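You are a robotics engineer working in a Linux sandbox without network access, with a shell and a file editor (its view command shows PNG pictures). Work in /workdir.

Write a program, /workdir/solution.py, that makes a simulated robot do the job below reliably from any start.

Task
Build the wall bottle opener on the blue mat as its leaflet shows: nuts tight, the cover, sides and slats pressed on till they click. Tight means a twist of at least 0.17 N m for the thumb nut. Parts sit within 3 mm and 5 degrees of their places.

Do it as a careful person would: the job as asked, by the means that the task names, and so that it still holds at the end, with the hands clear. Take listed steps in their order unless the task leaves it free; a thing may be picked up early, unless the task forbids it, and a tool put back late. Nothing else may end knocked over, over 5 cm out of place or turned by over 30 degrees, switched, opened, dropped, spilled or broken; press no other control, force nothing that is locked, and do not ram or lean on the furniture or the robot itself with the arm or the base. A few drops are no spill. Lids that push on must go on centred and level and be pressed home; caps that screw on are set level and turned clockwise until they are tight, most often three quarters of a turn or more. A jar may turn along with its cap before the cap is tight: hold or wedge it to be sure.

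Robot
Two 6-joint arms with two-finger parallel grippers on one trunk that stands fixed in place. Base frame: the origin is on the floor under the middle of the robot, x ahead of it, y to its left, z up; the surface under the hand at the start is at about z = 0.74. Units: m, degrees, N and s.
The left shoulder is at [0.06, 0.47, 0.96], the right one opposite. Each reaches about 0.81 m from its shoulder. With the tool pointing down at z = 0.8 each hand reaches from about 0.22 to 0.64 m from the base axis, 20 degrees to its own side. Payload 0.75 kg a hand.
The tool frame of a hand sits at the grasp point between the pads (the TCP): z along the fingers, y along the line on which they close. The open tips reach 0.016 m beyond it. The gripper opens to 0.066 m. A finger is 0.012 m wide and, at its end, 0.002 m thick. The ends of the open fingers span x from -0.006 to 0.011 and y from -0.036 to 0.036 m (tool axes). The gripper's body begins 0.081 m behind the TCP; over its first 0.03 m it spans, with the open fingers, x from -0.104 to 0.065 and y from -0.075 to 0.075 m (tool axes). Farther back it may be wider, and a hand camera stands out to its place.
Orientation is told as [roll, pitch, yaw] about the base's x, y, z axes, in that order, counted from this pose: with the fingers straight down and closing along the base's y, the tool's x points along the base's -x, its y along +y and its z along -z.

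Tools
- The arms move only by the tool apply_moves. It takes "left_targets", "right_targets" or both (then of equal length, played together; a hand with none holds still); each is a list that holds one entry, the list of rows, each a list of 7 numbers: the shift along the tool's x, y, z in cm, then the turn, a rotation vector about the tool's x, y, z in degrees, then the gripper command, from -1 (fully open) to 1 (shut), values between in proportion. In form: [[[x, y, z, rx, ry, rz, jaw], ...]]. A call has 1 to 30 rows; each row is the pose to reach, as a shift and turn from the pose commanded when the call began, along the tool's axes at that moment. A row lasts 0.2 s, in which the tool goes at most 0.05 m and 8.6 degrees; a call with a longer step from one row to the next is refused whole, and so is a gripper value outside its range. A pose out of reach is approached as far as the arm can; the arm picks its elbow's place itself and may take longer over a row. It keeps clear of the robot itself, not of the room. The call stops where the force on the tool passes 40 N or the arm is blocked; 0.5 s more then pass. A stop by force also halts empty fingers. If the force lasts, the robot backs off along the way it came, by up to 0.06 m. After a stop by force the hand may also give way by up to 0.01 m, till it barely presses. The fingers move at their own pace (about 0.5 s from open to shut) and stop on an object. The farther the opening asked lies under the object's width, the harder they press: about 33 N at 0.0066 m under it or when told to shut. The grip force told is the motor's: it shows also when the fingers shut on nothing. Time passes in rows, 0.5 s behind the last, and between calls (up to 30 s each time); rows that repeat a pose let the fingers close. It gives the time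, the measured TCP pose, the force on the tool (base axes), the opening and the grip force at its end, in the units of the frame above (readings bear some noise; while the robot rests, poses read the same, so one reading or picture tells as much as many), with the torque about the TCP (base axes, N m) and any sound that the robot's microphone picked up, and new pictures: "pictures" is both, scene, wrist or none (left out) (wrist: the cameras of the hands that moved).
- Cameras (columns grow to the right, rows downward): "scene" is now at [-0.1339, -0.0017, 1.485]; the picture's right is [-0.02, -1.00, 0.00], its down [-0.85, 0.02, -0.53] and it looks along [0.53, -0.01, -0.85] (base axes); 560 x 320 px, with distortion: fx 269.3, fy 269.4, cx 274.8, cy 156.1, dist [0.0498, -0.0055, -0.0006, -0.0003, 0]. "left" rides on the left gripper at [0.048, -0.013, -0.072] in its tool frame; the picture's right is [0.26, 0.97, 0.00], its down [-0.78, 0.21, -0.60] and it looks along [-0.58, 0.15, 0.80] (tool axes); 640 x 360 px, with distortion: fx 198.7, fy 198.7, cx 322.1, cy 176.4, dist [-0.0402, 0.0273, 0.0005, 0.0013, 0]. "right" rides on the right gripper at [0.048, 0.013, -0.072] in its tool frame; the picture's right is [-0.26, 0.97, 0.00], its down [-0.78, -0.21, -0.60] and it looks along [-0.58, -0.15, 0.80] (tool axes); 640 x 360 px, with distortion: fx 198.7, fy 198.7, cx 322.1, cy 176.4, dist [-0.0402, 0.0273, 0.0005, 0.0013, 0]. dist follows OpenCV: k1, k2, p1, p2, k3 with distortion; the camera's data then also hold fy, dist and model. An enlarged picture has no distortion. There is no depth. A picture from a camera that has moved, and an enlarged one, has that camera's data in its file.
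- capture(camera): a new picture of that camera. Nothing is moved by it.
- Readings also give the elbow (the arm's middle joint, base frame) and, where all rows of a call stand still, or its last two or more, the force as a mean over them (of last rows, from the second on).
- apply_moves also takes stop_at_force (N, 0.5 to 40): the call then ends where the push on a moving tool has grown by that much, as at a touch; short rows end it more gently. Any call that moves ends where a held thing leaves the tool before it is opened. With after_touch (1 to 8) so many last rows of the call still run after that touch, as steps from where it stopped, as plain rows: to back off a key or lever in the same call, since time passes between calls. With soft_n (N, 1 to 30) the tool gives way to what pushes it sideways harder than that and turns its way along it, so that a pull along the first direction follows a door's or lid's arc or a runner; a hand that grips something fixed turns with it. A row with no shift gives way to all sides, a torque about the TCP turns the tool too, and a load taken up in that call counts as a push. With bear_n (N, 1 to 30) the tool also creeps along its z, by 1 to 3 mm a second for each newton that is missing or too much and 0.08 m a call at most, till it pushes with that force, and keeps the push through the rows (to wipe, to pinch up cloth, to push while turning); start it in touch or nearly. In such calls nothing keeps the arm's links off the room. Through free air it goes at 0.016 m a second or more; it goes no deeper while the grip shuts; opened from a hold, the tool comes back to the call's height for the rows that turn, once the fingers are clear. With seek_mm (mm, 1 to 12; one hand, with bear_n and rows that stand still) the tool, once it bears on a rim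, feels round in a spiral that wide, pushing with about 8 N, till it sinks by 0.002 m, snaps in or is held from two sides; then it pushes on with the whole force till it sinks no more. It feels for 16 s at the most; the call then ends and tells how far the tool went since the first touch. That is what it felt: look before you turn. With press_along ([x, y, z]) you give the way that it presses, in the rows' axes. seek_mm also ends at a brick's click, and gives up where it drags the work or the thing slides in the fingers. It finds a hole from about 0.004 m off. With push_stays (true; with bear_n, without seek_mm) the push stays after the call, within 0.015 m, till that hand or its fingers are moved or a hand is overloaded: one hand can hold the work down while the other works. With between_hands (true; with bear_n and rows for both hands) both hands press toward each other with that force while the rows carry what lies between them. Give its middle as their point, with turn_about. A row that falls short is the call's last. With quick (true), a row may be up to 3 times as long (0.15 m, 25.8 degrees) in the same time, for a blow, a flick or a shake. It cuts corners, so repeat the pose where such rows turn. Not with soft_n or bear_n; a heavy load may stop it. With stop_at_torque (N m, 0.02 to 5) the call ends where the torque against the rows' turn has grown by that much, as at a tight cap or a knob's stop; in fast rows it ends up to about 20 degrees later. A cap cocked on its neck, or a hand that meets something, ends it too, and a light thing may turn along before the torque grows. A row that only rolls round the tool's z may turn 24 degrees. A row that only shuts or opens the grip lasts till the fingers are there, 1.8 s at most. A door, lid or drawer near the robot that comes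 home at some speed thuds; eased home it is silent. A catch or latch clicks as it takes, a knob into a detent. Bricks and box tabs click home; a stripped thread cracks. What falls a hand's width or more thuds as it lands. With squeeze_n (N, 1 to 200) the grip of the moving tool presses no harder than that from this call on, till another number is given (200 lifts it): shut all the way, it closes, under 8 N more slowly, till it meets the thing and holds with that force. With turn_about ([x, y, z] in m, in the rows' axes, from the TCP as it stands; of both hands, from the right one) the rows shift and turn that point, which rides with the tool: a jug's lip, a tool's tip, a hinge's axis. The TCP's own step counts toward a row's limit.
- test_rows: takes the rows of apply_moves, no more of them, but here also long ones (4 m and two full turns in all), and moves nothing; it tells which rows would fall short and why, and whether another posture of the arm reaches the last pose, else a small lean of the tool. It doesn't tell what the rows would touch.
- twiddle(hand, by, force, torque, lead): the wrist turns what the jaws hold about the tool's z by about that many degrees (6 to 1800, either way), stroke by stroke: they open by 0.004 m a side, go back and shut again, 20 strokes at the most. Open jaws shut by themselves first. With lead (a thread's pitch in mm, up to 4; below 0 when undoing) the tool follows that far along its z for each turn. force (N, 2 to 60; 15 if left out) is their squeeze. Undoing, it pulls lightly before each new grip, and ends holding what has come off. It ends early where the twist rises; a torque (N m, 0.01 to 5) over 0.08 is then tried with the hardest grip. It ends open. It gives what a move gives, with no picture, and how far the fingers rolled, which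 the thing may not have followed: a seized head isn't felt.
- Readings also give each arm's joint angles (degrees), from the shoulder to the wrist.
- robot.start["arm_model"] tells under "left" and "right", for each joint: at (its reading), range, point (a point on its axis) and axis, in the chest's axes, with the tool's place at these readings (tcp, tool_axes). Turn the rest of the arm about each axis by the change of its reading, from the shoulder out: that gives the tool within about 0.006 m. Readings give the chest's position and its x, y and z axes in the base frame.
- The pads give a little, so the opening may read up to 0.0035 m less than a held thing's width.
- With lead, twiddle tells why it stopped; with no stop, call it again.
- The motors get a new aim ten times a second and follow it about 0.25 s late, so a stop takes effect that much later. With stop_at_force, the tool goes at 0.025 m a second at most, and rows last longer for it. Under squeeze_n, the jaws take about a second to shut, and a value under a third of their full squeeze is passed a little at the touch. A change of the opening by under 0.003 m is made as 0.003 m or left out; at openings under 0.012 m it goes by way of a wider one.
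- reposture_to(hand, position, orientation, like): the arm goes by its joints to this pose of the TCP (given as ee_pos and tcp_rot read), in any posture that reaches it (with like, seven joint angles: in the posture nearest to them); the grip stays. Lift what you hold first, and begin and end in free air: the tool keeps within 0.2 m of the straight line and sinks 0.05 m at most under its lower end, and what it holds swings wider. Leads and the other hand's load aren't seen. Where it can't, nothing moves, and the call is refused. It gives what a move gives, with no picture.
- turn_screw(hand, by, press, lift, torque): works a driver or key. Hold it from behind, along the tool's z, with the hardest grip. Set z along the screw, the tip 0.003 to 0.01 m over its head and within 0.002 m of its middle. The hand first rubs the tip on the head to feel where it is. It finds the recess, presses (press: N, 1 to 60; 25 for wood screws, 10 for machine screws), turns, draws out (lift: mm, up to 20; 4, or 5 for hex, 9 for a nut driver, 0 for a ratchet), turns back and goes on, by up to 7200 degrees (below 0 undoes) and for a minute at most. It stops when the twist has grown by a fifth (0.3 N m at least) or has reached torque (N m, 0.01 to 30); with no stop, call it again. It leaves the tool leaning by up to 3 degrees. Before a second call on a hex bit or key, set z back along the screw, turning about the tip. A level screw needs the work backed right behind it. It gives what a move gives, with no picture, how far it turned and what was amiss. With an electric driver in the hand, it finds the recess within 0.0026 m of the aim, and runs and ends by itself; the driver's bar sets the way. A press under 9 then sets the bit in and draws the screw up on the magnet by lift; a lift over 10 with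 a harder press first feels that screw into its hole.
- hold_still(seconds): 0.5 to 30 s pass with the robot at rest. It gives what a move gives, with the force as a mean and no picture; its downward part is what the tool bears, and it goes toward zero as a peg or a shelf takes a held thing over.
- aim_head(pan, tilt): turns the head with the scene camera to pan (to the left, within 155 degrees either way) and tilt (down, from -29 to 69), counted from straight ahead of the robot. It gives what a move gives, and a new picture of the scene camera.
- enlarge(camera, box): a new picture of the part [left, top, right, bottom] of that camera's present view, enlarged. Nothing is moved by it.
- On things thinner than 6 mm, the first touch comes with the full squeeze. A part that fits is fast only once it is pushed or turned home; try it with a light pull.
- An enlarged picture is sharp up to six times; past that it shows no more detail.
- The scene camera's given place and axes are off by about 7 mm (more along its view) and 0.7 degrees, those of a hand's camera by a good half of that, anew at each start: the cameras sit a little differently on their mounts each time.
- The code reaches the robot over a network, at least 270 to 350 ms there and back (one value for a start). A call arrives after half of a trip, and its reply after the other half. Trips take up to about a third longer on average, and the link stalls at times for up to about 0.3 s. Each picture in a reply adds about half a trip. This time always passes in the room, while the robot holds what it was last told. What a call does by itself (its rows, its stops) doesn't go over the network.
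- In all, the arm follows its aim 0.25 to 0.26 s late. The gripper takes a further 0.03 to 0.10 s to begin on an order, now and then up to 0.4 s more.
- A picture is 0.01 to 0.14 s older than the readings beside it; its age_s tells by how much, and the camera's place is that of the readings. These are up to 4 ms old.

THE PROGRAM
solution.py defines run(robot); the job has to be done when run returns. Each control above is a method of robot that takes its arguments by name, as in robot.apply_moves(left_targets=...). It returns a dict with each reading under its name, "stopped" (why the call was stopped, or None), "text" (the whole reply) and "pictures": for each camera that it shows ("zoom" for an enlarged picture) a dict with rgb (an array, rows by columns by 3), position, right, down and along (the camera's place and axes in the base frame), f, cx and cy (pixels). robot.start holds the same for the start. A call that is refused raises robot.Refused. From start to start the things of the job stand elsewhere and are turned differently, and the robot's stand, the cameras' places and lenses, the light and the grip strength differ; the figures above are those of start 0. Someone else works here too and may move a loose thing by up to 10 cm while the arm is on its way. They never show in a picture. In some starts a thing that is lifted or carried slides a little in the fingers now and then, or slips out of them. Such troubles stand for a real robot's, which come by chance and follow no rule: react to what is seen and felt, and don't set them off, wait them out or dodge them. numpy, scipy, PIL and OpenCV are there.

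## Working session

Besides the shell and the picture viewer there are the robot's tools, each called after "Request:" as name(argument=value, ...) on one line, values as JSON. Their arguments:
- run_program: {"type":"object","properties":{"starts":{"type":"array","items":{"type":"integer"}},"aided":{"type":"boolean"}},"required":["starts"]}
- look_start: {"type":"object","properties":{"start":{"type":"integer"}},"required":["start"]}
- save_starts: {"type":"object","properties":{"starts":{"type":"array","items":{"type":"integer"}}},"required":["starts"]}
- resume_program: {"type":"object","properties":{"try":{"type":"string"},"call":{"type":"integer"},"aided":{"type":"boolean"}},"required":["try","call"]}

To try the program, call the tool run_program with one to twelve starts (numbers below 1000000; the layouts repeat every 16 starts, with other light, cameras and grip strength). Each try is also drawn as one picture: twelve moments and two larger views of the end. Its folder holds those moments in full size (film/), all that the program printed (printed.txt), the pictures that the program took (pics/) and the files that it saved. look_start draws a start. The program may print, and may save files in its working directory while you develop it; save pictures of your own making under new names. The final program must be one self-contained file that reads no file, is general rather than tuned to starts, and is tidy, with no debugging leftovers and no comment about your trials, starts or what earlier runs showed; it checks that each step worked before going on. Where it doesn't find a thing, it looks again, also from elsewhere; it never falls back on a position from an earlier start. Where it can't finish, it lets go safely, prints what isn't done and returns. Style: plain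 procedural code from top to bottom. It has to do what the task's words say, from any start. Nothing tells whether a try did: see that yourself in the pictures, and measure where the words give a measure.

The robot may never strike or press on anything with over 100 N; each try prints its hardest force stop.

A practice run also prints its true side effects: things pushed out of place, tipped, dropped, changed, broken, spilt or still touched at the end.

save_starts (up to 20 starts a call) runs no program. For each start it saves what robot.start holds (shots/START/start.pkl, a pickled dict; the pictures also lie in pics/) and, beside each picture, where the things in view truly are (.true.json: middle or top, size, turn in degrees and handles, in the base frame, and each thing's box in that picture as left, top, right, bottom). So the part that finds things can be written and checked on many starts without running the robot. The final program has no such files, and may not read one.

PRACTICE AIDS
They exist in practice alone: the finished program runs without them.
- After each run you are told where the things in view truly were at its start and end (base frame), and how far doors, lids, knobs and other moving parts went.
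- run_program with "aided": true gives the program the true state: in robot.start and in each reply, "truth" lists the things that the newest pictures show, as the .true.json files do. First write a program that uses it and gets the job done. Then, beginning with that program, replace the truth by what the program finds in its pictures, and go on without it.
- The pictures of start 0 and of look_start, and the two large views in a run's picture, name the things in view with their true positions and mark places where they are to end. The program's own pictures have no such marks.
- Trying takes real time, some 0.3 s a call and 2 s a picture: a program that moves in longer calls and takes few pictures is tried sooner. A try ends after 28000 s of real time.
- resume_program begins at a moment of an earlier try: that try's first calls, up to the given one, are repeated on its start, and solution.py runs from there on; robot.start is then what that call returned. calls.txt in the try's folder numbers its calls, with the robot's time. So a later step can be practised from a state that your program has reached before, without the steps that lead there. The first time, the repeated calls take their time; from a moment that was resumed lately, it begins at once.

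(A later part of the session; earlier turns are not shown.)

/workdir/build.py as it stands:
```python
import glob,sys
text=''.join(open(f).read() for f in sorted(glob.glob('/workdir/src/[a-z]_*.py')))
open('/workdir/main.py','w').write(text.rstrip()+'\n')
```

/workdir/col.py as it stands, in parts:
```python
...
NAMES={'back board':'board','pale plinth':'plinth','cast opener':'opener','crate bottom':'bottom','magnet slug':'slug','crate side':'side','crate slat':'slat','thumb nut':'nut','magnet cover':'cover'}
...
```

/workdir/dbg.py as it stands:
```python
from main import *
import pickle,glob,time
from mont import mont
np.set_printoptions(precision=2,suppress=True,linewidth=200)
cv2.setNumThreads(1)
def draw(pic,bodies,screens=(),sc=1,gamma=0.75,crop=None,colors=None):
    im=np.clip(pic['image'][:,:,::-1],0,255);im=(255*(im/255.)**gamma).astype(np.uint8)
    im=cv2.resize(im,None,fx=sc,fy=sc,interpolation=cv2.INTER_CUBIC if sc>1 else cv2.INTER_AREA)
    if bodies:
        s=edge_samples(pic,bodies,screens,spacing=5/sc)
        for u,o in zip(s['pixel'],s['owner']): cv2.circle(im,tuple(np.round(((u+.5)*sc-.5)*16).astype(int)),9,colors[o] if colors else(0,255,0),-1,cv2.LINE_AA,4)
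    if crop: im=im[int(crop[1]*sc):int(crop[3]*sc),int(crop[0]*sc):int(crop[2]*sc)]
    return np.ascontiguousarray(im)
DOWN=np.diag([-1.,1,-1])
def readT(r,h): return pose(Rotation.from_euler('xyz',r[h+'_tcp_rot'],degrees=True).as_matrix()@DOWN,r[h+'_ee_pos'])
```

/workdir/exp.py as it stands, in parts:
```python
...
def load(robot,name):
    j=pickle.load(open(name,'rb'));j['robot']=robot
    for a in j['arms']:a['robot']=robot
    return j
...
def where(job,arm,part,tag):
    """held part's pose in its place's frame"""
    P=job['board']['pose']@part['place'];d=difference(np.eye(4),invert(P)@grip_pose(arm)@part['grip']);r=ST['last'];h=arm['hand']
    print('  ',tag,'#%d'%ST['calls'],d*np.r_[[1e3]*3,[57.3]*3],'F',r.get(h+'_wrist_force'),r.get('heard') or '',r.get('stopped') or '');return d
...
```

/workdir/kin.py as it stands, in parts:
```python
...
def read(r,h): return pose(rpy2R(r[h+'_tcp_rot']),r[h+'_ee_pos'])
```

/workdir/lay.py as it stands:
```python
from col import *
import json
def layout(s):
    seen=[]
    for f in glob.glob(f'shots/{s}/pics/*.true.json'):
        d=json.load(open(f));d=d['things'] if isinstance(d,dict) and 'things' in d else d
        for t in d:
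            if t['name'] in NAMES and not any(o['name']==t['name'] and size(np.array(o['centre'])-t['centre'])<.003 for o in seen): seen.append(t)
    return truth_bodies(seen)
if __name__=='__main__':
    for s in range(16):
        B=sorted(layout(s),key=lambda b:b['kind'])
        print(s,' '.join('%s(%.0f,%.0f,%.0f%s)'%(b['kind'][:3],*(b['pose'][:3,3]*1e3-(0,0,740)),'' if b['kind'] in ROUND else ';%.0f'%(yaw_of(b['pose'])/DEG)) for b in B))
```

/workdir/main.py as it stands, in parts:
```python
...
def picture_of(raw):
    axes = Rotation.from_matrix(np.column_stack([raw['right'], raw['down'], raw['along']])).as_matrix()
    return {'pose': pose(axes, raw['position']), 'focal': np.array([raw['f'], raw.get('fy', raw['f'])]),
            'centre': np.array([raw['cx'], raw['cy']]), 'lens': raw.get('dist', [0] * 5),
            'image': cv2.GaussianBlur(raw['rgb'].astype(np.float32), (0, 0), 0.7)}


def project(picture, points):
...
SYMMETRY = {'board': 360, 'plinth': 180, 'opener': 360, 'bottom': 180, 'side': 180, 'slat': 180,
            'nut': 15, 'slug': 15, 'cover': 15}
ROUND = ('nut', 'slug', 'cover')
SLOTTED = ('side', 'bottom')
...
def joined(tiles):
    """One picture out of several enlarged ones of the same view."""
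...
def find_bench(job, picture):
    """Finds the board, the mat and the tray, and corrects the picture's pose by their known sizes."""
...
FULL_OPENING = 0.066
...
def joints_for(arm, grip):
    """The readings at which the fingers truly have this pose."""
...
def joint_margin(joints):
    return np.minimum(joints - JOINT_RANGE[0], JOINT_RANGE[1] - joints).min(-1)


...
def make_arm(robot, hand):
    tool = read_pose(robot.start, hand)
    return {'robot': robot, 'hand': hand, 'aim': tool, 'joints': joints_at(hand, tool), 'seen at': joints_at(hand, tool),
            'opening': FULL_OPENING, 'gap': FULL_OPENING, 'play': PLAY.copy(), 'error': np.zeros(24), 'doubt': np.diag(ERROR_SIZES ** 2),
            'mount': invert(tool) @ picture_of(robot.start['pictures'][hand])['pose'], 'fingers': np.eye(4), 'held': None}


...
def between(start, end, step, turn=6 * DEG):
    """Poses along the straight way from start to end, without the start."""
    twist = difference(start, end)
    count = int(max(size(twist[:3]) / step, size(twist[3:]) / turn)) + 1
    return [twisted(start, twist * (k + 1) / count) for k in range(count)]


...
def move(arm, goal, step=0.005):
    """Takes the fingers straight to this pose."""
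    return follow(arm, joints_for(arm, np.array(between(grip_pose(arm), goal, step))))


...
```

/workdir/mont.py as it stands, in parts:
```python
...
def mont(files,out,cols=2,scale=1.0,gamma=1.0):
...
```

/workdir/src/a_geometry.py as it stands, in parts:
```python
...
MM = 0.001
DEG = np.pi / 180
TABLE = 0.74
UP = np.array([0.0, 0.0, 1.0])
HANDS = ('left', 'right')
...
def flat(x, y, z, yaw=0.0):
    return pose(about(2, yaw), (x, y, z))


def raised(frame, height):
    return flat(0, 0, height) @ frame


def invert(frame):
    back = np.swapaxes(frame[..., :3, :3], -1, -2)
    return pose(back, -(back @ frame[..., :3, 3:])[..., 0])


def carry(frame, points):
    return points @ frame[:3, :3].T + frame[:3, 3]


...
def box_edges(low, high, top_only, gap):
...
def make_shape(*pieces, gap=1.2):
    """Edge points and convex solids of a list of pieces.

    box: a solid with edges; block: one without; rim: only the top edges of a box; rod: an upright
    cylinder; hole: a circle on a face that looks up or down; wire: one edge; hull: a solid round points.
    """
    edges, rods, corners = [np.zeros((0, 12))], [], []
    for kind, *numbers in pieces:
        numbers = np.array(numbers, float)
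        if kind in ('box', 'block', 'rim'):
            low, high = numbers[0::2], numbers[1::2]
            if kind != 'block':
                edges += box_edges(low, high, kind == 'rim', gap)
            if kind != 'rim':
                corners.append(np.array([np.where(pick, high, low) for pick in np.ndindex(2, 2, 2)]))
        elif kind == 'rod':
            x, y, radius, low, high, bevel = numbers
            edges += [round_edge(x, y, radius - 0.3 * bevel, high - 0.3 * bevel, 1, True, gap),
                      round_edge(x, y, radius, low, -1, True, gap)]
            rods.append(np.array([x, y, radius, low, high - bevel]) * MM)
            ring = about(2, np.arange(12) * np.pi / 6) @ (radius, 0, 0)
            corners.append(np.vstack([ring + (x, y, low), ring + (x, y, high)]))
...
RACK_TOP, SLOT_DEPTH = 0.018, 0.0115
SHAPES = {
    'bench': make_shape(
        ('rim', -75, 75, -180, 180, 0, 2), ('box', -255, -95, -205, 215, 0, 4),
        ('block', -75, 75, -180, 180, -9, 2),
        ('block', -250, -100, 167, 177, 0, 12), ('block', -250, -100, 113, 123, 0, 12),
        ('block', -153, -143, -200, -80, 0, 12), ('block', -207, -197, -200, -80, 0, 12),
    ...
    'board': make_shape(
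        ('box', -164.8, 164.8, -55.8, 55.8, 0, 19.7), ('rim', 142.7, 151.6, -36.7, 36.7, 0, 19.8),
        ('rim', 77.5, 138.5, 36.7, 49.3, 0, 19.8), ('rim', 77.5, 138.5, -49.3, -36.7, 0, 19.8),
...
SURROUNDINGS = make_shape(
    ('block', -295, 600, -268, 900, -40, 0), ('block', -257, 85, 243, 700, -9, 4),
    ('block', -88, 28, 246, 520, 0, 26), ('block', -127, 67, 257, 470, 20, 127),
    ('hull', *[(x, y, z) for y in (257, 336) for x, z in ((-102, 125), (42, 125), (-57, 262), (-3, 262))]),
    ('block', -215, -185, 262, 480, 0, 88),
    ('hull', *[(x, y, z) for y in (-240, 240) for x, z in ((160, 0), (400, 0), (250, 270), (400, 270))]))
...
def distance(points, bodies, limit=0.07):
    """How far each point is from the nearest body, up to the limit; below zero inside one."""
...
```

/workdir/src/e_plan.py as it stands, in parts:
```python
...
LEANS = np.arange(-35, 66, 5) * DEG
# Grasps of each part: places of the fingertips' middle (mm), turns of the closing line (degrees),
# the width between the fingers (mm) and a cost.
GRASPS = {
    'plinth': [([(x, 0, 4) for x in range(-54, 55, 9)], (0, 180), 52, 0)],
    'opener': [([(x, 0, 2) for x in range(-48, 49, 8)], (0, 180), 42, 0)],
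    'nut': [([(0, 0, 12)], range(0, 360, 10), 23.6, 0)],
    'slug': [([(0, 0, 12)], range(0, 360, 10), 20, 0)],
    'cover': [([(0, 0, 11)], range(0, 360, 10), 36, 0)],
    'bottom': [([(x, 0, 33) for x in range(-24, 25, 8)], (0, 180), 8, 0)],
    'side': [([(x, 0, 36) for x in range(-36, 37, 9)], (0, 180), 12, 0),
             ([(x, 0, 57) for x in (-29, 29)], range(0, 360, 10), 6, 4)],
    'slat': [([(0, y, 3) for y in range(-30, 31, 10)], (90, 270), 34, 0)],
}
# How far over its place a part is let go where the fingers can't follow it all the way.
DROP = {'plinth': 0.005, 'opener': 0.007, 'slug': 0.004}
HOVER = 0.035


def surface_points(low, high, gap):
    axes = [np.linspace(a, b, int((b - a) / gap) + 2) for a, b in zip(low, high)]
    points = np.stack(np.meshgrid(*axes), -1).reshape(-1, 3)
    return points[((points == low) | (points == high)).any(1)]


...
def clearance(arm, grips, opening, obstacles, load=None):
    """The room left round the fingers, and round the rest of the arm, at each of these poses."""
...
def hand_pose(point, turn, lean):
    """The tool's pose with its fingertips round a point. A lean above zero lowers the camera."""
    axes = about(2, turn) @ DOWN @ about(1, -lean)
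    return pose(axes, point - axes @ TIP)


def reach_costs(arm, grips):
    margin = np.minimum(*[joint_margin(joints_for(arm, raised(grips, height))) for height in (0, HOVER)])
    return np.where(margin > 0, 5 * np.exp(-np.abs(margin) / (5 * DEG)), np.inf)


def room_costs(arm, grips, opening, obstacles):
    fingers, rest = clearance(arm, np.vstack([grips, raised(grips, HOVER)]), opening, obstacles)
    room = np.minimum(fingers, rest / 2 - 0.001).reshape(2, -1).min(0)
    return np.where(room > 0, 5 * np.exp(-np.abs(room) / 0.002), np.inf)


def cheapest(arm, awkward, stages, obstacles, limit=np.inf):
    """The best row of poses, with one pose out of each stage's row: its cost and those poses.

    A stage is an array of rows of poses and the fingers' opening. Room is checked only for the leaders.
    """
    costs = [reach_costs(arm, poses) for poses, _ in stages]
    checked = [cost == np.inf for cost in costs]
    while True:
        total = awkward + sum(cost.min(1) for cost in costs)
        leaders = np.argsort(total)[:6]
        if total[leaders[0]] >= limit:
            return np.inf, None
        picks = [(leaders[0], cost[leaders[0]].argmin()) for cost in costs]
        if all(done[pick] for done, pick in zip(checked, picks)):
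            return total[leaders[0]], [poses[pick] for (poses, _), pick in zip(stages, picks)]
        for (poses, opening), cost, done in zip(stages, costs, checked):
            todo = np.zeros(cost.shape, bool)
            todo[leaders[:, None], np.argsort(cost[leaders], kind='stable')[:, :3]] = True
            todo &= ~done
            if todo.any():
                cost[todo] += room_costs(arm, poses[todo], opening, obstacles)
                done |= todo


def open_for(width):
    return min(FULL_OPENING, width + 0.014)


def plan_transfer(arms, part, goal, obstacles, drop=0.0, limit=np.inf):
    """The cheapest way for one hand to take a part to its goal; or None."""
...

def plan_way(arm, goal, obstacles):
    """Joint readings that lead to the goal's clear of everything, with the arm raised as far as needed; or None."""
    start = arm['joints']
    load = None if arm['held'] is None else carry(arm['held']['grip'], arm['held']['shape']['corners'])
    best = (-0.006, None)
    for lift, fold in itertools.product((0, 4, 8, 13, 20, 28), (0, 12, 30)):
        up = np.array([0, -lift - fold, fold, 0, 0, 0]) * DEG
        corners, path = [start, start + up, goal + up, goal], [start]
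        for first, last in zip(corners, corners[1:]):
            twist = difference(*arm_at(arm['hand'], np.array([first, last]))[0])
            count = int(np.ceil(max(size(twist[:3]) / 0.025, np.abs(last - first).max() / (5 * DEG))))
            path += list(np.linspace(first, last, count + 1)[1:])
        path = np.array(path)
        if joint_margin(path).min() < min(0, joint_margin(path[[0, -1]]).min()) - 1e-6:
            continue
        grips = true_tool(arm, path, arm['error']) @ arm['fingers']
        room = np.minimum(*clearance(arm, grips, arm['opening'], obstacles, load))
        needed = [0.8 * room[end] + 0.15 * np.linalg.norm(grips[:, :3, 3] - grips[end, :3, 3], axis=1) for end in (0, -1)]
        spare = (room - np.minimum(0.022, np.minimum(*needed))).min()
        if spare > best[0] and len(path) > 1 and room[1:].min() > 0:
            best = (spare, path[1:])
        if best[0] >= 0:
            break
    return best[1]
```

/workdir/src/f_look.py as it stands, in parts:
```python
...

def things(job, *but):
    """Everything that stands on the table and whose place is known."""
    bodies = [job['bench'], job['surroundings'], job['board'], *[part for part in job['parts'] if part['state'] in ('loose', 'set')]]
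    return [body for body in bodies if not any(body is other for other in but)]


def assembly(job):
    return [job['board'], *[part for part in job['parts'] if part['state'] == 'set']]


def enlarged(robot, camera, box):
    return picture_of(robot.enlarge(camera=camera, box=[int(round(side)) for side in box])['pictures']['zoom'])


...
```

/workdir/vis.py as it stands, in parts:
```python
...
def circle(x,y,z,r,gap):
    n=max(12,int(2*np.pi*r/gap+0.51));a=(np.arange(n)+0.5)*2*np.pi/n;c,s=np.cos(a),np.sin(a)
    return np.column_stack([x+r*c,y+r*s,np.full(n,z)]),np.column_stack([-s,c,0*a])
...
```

```bash
cd /workdir; python3 - <<'E'
s=open('src/a_geometry.py').read()
s=s.replace("""    box: a solid with edges; block: one without;""","""    box: a solid with slightly rounded edges; block: one without; """).replace("without;  rim","without; rim")
s=s.replace("""            if kind != 'block':
                edges += box_edges(low, high, kind == 'rim', gap)""","""            if kind != 'block':
                inset = 0.17 * (kind == 'box')
                edges += box_edges(low + inset, high - inset, kind == 'rim', gap)""")
s=s.replace("('box', -164.8, 164.8, -55.8, 55.8, 0, 19.7)","('box', -165, 165, -56, 56, 0, 19.9)")
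open('src/a_geometry.py','w').write(s)

s=open('src/e_plan.py').read()
s=s.replace("""    'plinth': [([(x, 0, 4) for x in range(-54, 55, 9)], (0, 180), 52, 0)],
    'opener': [([(x, 0, 2) for x in range(-48, 49, 8)], (0, 180), 42, 0)],
    'nut': [([(0, 0, 12)], range(0, 360, 10), 23.6, 0)],
    'slug': [([(0, 0, 12)], range(0, 360, 10), 20, 0)],
    'cover': [([(0, 0, 11)], range(0, 360, 10), 36, 0)],
    'bottom': [([(x, 0, 33) for x in range(-24, 25, 8)], (0, 180), 8, 0)],
    'side': [([(x, 0, 36) for x in range(-36, 37, 9)], (0, 180), 12, 0),
             ([(x, 0, 57) for x in (-29, 29)], range(0, 360, 10), 6, 4)],
    'slat': [([(0, y, 3) for y in range(-30, 31, 10)], (90, 270), 34, 0)],
""","""    'plinth': ([(x, 0, z) for x in range(-54, 55, 9) for z in (4, 7)], (0, 180), 52),
    'opener': ([(x, 0, z) for x in range(-48, 49, 8) for z in (2, 4.5)], (0, 180), 42),
    'nut': ([(0, 0, 12)], TURNS, 23.6),
    'slug': ([(0, 0, 12)], TURNS, 20),
    'cover': ([(0, 0, 11)], TURNS, 36),
    'bottom': ([(x, 0, 30) for x in range(-24, 25, 8)], (0, 180), 8),
    'side': ([(x, 0, 34) for x in range(-36, 37, 9)], (0, 180), 12),
    'slat': ([(0, y, z) for y in range(-30, 31, 10) for z in (3, 7)], (90, 270), 34),
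""")
s=s.replace("""# Grasps of each part: places of the fingertips' middle (mm), turns of the closing line (degrees),
# the width between the fingers (mm) and a cost.""","""TURNS = range(0, 360, 10)
# Grasps of each part: places of the fingertips' middle (mm), turns of the closing line (degrees)
# and the width between the fingers (mm).""")
a=s.index('def reach_costs(');b=s.index('def plan_way(')
s=s[:a]+'''def reach_costs(arm, grips):
    margin = np.minimum(*[joint_margin(joints_for(arm, raised(grips, height))) for height in (0, HOVER)])
    body = grips[..., :3, 3] - 0.087 * grips[..., :3, 2]
    off_trunk = (body[..., 0] > 0.262) | (body[..., 2] > 0.9)
    return np.where((margin > 0) & off_trunk, 5 * np.exp(-np.abs(margin) / (5 * DEG)), np.inf)


def room_costs(arm, grips, opening, obstacles):
    fingers, rest = clearance(arm, np.vstack([grips, raised(grips, HOVER)]), opening, obstacles)
    room = np.minimum(fingers, rest / 2 - 0.001).reshape(2, -1).min(0)
    return np.where(room > 0, 5 * np.exp(-np.abs(room) / 0.002), np.inf)


def lean_cost(lean):
    return ((lean / DEG - 20) / 25) ** 2


def cheapest(arm, awkward, stages, limit):
    """The best row of poses, with one pose out of each stage's row: its cost and those poses.

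    A stage is an array of rows of poses, the fingers' opening and the obstacles. Room is checked only
    for the leaders.
    """
    costs = [reach_costs(arm, stage[0]) for stage in stages]
    checked = [cost == np.inf for cost in costs]
    while True:
        total = awkward + sum(cost.min(1) for cost in costs)
        leaders = np.argsort(total)[:6]
        if total[leaders[0]] >= limit:
            return np.inf, None
        picks = [(leaders[0], cost[leaders[0]].argmin()) for cost in costs]
        if all(done[pick] for done, pick in zip(checked, picks)):
            return total[leaders[0]], [stage[0][pick] for stage, pick in zip(stages, picks)]
        for (poses, opening, obstacles), cost, done in zip(stages, costs, checked):
            todo = np.zeros(cost.shape, bool)
            todo[leaders[:, None], np.argsort(cost[leaders], kind='stable')[:, :3]] = True
            todo &= ~done
            if todo.any():
                cost[todo] += room_costs(arm, poses[todo], opening, obstacles)
                done |= todo


def open_for(width):
    return min(FULL_OPENING, width + 0.014)


def plan_transfer(job, part, goal, obstacles, drop=0.0, limit=COST_LIMIT):
    """The cheapest way for one hand to take a part to a goal among these obstacles; or None."""
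    kind, best = part['kind'], None
    points, turns, width = GRASPS[kind]
    ends = np.array([goal @ flat(0, 0, 0, turn * DEG) for turn in range(0, 360, 360 if kind in ROUND else SYMMETRY[kind])])
    rows = list(itertools.product(points, [turns] if kind in ROUND else [[turn] for turn in turns], LEANS))
    grasps = np.array([hand_pose(np.array(point) * MM, np.array(row) * DEG, lean) for point, row, lean in rows])
    awkward = np.array([lean_cost(lean) + (np.hypot(*point[:2]) / 28) ** 2 + 0.5 * (point[2] - points[0][2]) for point, _, lean in rows])
    stages = [(part['pose'] @ grasps, open_for(width * MM), things(job, part)),
              (raised(ends @ grasps, drop), width * MM + 0.008, obstacles)]
    for arm in job['arms']:
        cost, poses = cheapest(arm, awkward, stages, limit)
        if poses is not None:
            grasp, limit = invert(part['pose']) @ poses[0], cost
            best = {'cost': cost, 'arm': arm, 'part': part, 'grasp': grasp, 'width': width * MM,
                    'goal': raised(poses[1], -drop) @ invert(grasp)}
    return best


def plan_slide(job, goal, limit=COST_LIMIT):
    """The cheapest way to slide the board to this pose by its ring, or by the cover on it; or None."""
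    board, best = job['board'], None
    loose = [carry(part['pose'], part['shape']['corners']) for part in job['parts'] if part['state'] == 'loose']
    way = [dict(board, pose=frame) for frame in between(board['pose'], goal, 0.01)]
    if loose and distance(np.vstack(loose), way).min() < 0.006:
        return None
    covered = any(body['kind'] == 'cover' for body in assembly(job))
    width, height = (0.036, 0.036) if covered else (0.0266, 0.0285)
    rows = list(itertools.product(TURNS, LEANS))
    grasps = np.array([[hand_pose(np.array([0.016, 0, height]), turn * DEG, lean)] for turn, lean in rows])
    stages = [(board['pose'] @ grasps, open_for(width), things(job)), (goal @ grasps, open_for(width), things(job, *assembly(job)))]
    for arm in job['arms']:
        cost, poses = cheapest(arm, np.array([lean_cost(lean) for _, lean in rows]), stages, limit)
        if poses is not None:
            limit = cost
            best = {'cost': cost, 'arm': arm, 'part': board, 'grasp': invert(board['pose']) @ poses[0], 'width': width, 'goal': goal}
    return best


def on_mat(job, x, y):
    """The board's pose when it lies straight on the mat, with its middle shifted from the mat's."""
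    across = invert(job['bench']['pose']) @ job['board']['pose']
    return job['bench']['pose'] @ flat(x, y, 0.002, np.sign(across[1, 0]) * np.pi / 2)


def rests(job, part):
    """Free places where the part can be put down."""
    if part['kind'] in ROUND:
        spots = [('board', flat(u, 0, 0.02)) for u in (0.06, 0.085, 0.11)]
        spots += [('bench', flat(x, -0.232, 0)) for x in np.arange(-0.24, 0.05, 0.04)]
        spots += [('bench', flat(x, y, 0.004)) for x in (-0.22, -0.13) for y in (-0.1, 0.08, 0.145)]
    elif part['kind'] in SLOTTED:
        spots = [('bench', flat(x, 0, RACK_TOP - SLOT_DEPTH, np.pi / 2)) for x in (-0.222, -0.172, -0.122)]
    else:
        yaws = np.array({'slat': [0], 'plinth': [90], 'opener': [90, -90]}[part['kind']]) * DEG
        spots = [('bench', flat(x, 0.145, 0.012, yaw)) for x in (-0.22, -0.175, -0.13) for yaw in yaws]
        spots += [('bench', flat(-0.175, y, 0.012, yaw + np.pi / 2)) for y in (-0.175, -0.14, -0.105) for yaw in yaws]
    others = [body for body in things(job, part) if body['kind'] in GRASPS]
    points = surface_points(part['shape']['corners'].min(0), part['shape']['corners'].max(0), 0.01)
    frames = [job[body]['pose'] @ spot for body, spot in spots]
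    return [frame for frame in frames if distance(carry(frame, points), others).min() > 0.012]


def plan_step(job, kind, place):
    """The next move that brings a part of this kind to its place on the board; or None.

    Where no hand can do that well in one go, the move slides the board nearer, or takes the part to
    a rest from where a hand can.
    """
    board, drop = job['board'], DROP.get(kind, 0)
    parts = [part for part in job['parts'] if part['kind'] == kind and part['state'] == 'loose']
    best, limit = None, COST_LIMIT
    for part in parts:
        plan = plan_transfer(job, part, board['pose'] @ place, things(job, part), drop, limit)
        if plan is not None:
            best, limit = dict(plan, move='fit'), plan['cost']
    for part in parts:
        for rest in rests(job, part) if limit > DETOUR else []:
            then = plan_transfer(job, dict(part, pose=rest), board['pose'] @ place, things(job, part), drop, limit - DETOUR)
            plan = then and plan_transfer(job, part, rest, things(job, part), 0, 2 * (limit - DETOUR - then['cost']))
            if plan is not None:
                best, limit = dict(plan, move='rest'), DETOUR + then['cost'] + plan['cost'] / 2
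    for part, x, y in itertools.product(parts, (-0.014, -0.03), (0, -0.03, 0.03, -0.06, 0.06)):
        goal = on_mat(job, x, y)
        extra = DETOUR + np.hypot(x + 0.014, y) / 0.06
        if limit > extra and (np.abs((invert(job['bench']['pose']) @ goal @ place)[:2, 3]) < (0.075, 0.18)).all():
            moved = [dict(body, pose=goal @ invert(board['pose']) @ body['pose']) for body in assembly(job)]
            then = plan_transfer(job, part, goal @ place, things(job, part, *assembly(job)) + moved, drop, limit - extra)
            plan = then and plan_slide(job, goal, 4 * (limit - extra - then['cost']))
            if plan is not None:
                best, limit = dict(plan, move='slide'), extra + then['cost'] + plan['cost'] / 4
    return best


def plan_stroke(job, nut):
    """The arm and the poses of a long and easy clockwise stroke round a nut on its stud; or None."""
    centre = carry(job['board']['pose'] @ nut['place'], UP * 0.0165)
    best, limit = None, COST_LIMIT
    for arm, lean in itertools.product(job['arms'], LEANS[LEANS > 0]):
        grips = hand_pose(centre, -np.array(TURNS) * DEG, lean)
        costs = reach_costs(arm, grips) + lean_cost(lean)
        some = costs < limit
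        if some.any():
            costs[some] += room_costs(arm, grips[some], STROKE_OPENING, things(job, nut))
        joints = joints_for(arm, grips)
        costs[np.abs(joints - np.roll(joints, 1, axis=0)).max(1) > 40 * DEG] = np.inf
        for first, count in itertools.product(range(len(grips)), (4, 7, 10, 13, 16)):
            arc = (first + np.arange(count)) % len(grips)
            cost = costs[arc].max() + 30 / (count - 1)
            if cost < limit:
                best, limit = (arm, grips[arc]), cost
    return best


'''+s[b:]
s=s.replace("HOVER = 0.035\n","HOVER = 0.035\nSTROKE_OPENING = 0.034\n# The cost above which a move isn't tried, and the cost of one more move.\nCOST_LIMIT, DETOUR = 14.0, 2.5\n")
s=s.replace('''def surface_points(''','''def things(job, *but):
    """Everything that stands on the table and whose place is known."""
    bodies = [job['bench'], job['surroundings'], job['board'], *[part for part in job['parts'] if part['state'] != 'held']]
    return [body for body in bodies if not any(body is other for other in but)]


def assembly(job):
    return [job['board'], *[part for part in job['parts'] if part['state'] == 'set']]


def surface_points(''',1)
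s=s.replace("then = plan_transfer(job, dict(part, pose=rest), board['pose'] @ place,","later = dict(part, pose=rest)\n            then = plan_transfer(dict(job, parts=[other for other in job['parts'] if other is not part]), later, board['pose'] @ place,")
open('src/e_plan.py','w').write(s)
s=open('src/f_look.py').read()
a=s.index('def things(');b=s.index('def enlarged(')
open('src/f_look.py','w').write(s[:a]+s[b:])
E
python3 build.py
cat > t_plan.py <<'E'
from lay import *
import sys
PL={'plinth':[(-90,0,20,0)],'opener':[(-90,0,30,0)],'nut':[(-135,0,35,0),(-45,0,35,0)],'slug':[(16,0,20,0)],'cover':[(16,0,20,0)],'bottom':[(147,0,12,90)],'side':[(108,43,12,0),(108,-43,12,0)],'slat':[(137,0,64.5,0),(79,0,64.5,0)]}
class R: start=pickle.load(open('shots/0/start.pkl','rb'))
arms=[make_arm(R,h) for h in HANDS]
for s in map(int,sys.argv[1:]):
    t0=time.time();B=layout(s);board=[b for b in B if b['kind']=='board'][0];c=[b for b in B if b['kind']=='bottom'][0]['pose']
    M=flat(c[0,3]+.122,c[1,3],TABLE)
    if sum(b['kind']=='nut' for b in B)<2:B.append({'kind':'nut','shape':SHAPES['nut'],'pose':flat(.501,.043,TABLE)})
    job={'arms':arms,'board':board,'bench':{'kind':'bench','shape':SHAPES['bench'],'pose':M},'surroundings':{'kind':'s','shape':SURROUNDINGS,'pose':M},'parts':[dict(b,state='loose') for b in B if b is not board]}
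    out=[]
    for k in PL:
        for (u,v,z,y) in PL[k]:
            place=flat(u*MM,v*MM,z*MM,y*DEG)
            for i in range(4):
                pl=plan_step(job,k,place)
                if pl is None:out.append(k[:3]+':NONE');break
                t='%s%.0f/%.0f'%(pl['arm']['hand'][0],-np.arcsin(pl['grasp'][2,0])/DEG,pl['cost']);p=pl['part']
                if pl['move']=='slide':
                    D=pl['goal']@invert(board['pose'])
                    for b in assembly(job):b['pose']=D@b['pose']
                    out.append('SLIDE(%.0f,%.0f)'%tuple((pl['goal'][:2,3]-M[:2,3])*1e3)+t)
                elif pl['move']=='rest':p['pose']=pl['goal'];out.append('REST(%.0f,%.0f)'%tuple((pl['goal'][:2,3]-M[:2,3])*1e3)+t)
                else:
                    p.update(pose=pl['goal'],state='set',place=place);out.append(k[:3]+':'+t)
                    if k=='nut':a=plan_stroke(job,p);out[-1]+='~NONE' if a is None else '~%s%d'%(a[0]['hand'][0],10*len(a[1])-10)
                    break
    pl=plan_slide(job,on_mat(job,0,0))
    print(s,'%.0fs'%(time.time()-t0),' '.join(out),'back',pl and '%.0f'%pl['cost'])
E
(python3 t_plan.py 0 1 2 3 4 5 6 7 > /tmp/a.txt 2>&1 &  python3 t_plan.py 8 9 10 11 12 13 14 15 > /tmp/b.txt 2>&1; wait); cat /tmp/a.txt /tmp/b.txt
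```

```text
0 4s pli:l15/1 ope:l15/1 nut:l40/1~l150 nut:l25/3~l120 slu:l25/2 cov:r35/2 bot:r25/0 sid:r40/3 sid:r20/0 sla:r20/0 sla:r30/1 back 1
1 7s pli:l15/1 ope:l10/1 nut:l35/1~l150 nut:l35/3~l150 slu:l30/2 REST(-240,-232)r20/1 cov:l20/1 bot:l40/3 SLIDE(-30,30)l20/0 sid:l30/1 sid:l15/0 sla:l20/1 sla:l20/1 back 0
2 8s pli:l20/3 ope:l20/4 nut:l40/1~l90 REST(-220,80)l15/2 nut:l30/1~l90 slu:r45/5 cov:r45/4 bot:r35/1 SLIDE(-30,-60)l40/4 sid:r35/2 sid:r25/0 sla:r20/0 sla:r25/0 back 4
3 4s pli:l15/1 ope:l15/1 nut:l40/1~l150 nut:l25/3~l120 slu:r35/3 cov:r35/2 bot:r25/0 sid:r40/3 sid:r20/0 sla:r20/0 sla:r30/1 back 1
4 15s SLIDE(-30,0)r35/2 pli:l20/3 ope:l25/3 nut:l-10/3~l120 nut:NONE slu:r30/2 cov:r30/1 bot:r25/0 sid:r35/3 sid:r20/0 sla:r20/0 sla:r20/1 back 4
5 9s pli:l15/1 ope:l15/1 nut:l40/1~l150 nut:l25/4~l120 slu:l20/1 REST(-240,-232)r20/1 cov:l30/1 SLIDE(-30,60)l25/0 bot:l30/1 sid:l40/3 sid:l20/0 sla:l25/1 sla:l25/1 back 0
6 8s pli:l15/1 ope:l15/1 nut:l10/0~l150 nut:l-20/4~l120 slu:l25/3 cov:r35/2 bot:r25/0 sid:r40/3 sid:r20/0 sla:r20/0 sla:r30/1 back 1
7 7s pli:l20/1 ope:l20/1 nut:l20/0~l150 nut:l35/1~l120 REST(-240,-232)r20/0 slu:l35/3 REST(-240,-232)r30/1 cov:l35/2 bot:r40/3 SLIDE(-30,-60)l35/1 sid:r45/7 sid:r35/1 sla:r20/1 sla:r30/1 back 1
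8 7s pli:l15/1 ope:l10/1 nut:l10/0~l150 nut:l35/2~l150 REST(-240,-232)r20/0 slu:l20/1 REST(-160,-232)r25/1 cov:l25/1 bot:l40/3 SLIDE(-30,30)l20/0 sid:l30/1 sid:l15/0 sla:l25/1 sla:l25/1 back 0
9 8s pli:l20/1 ope:l20/2 nut:l35/1~l150 nut:l30/4~l120 REST(-240,-232)r20/0 slu:l35/3 REST(-240,-232)r45/3 cov:l35/2 bot:r40/3 SLIDE(-30,-60)l35/1 sid:r45/7 sid:r35/1 sla:r20/1 sla:r30/1 back 1
10 22s SLIDE(-30,30)l25/1 pli:l20/5 ope:l30/3 nut:l35/2~r120 nut:l-20/4~l90 slu:r45/4 REST(-220,80)r25/1 cov:l20/0 bot:l20/2 sid:l15/0 sid:l5/1 sla:l25/1 REST(-175,-105)r15/0 sla:l25/2 back 1
11 18s pli:l10/1 ope:l10/1 nut:l30/1~l150 nut:l45/4~l150 REST(-240,-232)r30/1 slu:l20/1 REST(-240,-232)r20/1 cov:l20/1 bot:l40/3 SLIDE(-30,30)l20/0 sid:l30/1 sid:l15/0 sla:l25/1 sla:l20/1 back 0
12 24s pli:NONE ope:NONE nut:l35/2~l30 nut:NONE slu:r20/1 cov:r25/1 bot:r20/0 sid:r25/1 sid:r20/0 sla:r15/0 sla:r15/0 back None
13 5s pli:l15/1 ope:l15/1 nut:l40/1~l150 nut:l30/3~l120 slu:r35/3 cov:r35/2 bot:r25/0 sid:r40/3 sid:r20/0 sla:r20/0 sla:r30/1 back 1
14 8s pli:l15/1 ope:l15/1 nut:l45/2~l150 nut:NONE slu:r35/3 cov:r35/2 bot:r25/0 sid:r40/3 sid:r20/0 sla:r20/1 sla:r30/1 back 1
15 10s pli:l15/2 ope:l15/2 nut:l35/2~l150 nut:l-30/6~l90 slu:r20/3 cov:r30/1 bot:r20/0 sid:r30/1 sid:r20/0 sla:r15/0 sla:r20/0 back 2
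```

```bash
cd /workdir; cat > t_nut.py <<'E'
from lay import *
import sys
class R: start=pickle.load(open('shots/0/start.pkl','rb'))
arm=make_arm(R,'left')
for s in(4,12,14):
    B=layout(s);board=[b for b in B if b['kind']=='board'][0];c=[b for b in B if b['kind']=='bottom'][0]['pose'];M=flat(c[0,3]+.122,c[1,3],TABLE)
    nut=max([b for b in B if b['kind']=='nut'],key=lambda b:b['pose'][0,3]);print(s,(nut['pose'][:3,3]-M[:3,3])*1e3)
    sur={'shape':SURROUNDINGS,'pose':M};rest=[b for b in B if b is not nut]
    R_=[]
    for t in range(0,360,10):
        for l in range(-60,80,5):
            g=hand_pose(nut['pose'][:3,3]+(0,0,.014),t*DEG,l*DEG);G=np.array([g,raised(g,HOVER)]);m=joint_margin(joints_for(arm,G)).min()
            if m>0:
                a=clearance(arm,G,.038,[sur]);b=clearance(arm,G,.038,rest);R_.append((min(a[1].min(),b[1].min(),2*a[0].min()+.002),t,l,m/DEG,a[0].min()*1e3,a[1].min()*1e3,b[0].min()*1e3,b[1].min()*1e3))
    for r in sorted(R_,reverse=True)[:6]:print('  ',np.round(r[1:],1))
    for f in glob.glob(f'shots/{s}/pics/*scene.true.json'):
        d=json.load(open(f));d=d['things'] if isinstance(d,dict) and 'things' in d else d
        print([(t['name'],np.round((np.array(t['centre'])-M[:3,3])*1e3).tolist(),t.get('size')) for t in d if t['name'] not in NAMES])
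E
python3 t_nut.py; ls runs/007_start4/pics | head -40 | tr '\n' ' '; python3 - <<'E'
import sys;sys.path.insert(0,'/workdir')
from col import *
ims=[]
for s in(4,12):
    L=pickle.load(open(f'/workdir/runs/007_start{s}/log.pkl','rb'))
    p=joined([picture_of(e['pictures']['zoom']) for e in L if e['tag']=='survey']);job={};find_bench(job,p)
    ims.append(draw(p,[])[:560])
    for pl,lo,hi in SURROUNDINGS['solids'][1:6]:
        pass
    uv=project(p,carry(job['bench']['pose'],SURROUNDINGS['corners']))[0]
    for u in uv:cv2.circle(ims[-1],tuple(np.int32(u)),3,(0,255,0),-1)
mont(ims,'/workdir/v/a.png',1)
E
```

```text
4 [ 76.  198.   -0.5]
   [20.  45.   3.   7.8  5.  13.6  6.9]
   [20.  40.   2.4  8.   2.3 17.1 15.6]
   [200.  -35.    1.    8.2  -0.5  15.4  11.1]
   [20.  35.   1.   8.2 -0.5 20.7 18. ]
   [200.  -40.    2.4   8.    2.3  11.9  -1.2]
   [20.  50.   3.   7.7  7.5 10.3 -1.8]
[('end panel', [-30.0, 264.0, 134.0], [0.19, 0.012, 0.256]), ('long divider', [-200.0, 367.0, 46.0], [0.21, 0.006, 0.076]), ('end panel', [-30.0, 328.0, 134.0], [0.19, 0.012, 0.256]), ('short divider', [-30.0, 393.0, 41.0], [0.135, 0.006, 0.07])]
12 [121.  233.   -0.5]
   [200.  -60.    0.1  -6.5 -22.8  15.3  -0.3]
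   [ 20.   60.    0.1  -4.8 -22.8  10.3  -2.5]
   [200.  -50.    1.7  -5.5 -23.8  17.1   2.5]
   [ 20.   50.    1.7  -5.8 -23.8  18.9  -0.9]
   [200.  -40.    0.9  -5.  -24.7  23.6   8.6]
   [ 20.   40.    0.9  -6.  -24.7  28.9  16.5]
[('end panel', [-30.0, 264.0, 134.0], [0.19, 0.012, 0.256]), ('end panel', [-30.0, 328.0, 134.0], [0.19, 0.012, 0.256]), ('long divider', [-200.0, 367.0, 46.0], [0.21, 0.006, 0.076]), ('short divider', [-30.0, 393.0, 41.0], [0.135, 0.006, 0.07])]
14 [145.  279.   -0.5]
   [300.   20.    1.5   4.8 -19.5  30.   30. ]
   [120.  -20.    1.5   4.8 -19.5  30.   30. ]
   [290.   30.    1.5   6.  -19.7  30.   30. ]
   [110.  -30.    1.5   6.  -19.7  30.   30. ]
   [300.   25.    4.6   1.3 -23.   30.   30. ]
   [120.  -25.    4.6   1.3 -23.   30.   30. ]
[('end panel', [-30.0, 264.0, 134.0], [0.19, 0.012, 0.256]), ('end panel', [-30.0, 328.0, 134.0], [0.19, 0.012, 0.256]), ('long divider', [-200.0, 367.0, 46.0], [0.21, 0.006, 0.076]), ('short divider', [-30.0, 393.0, 41.0], [0.135, 0.006, 0.07])]
000_left.json 000_left.png 000_right.json 000_right.png 000_scene.json 000_scene.png 003_scene.json 003_scene.png 004_zoom.json 004_zoom.png 005_zoom.json 005_zoom.png 006_zoom.json 006_zoom.png 007_zoom.json 007_zoom.png 008_zoom.json 008_zoom.png 009_zoom.json 009_zoom.png 
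```

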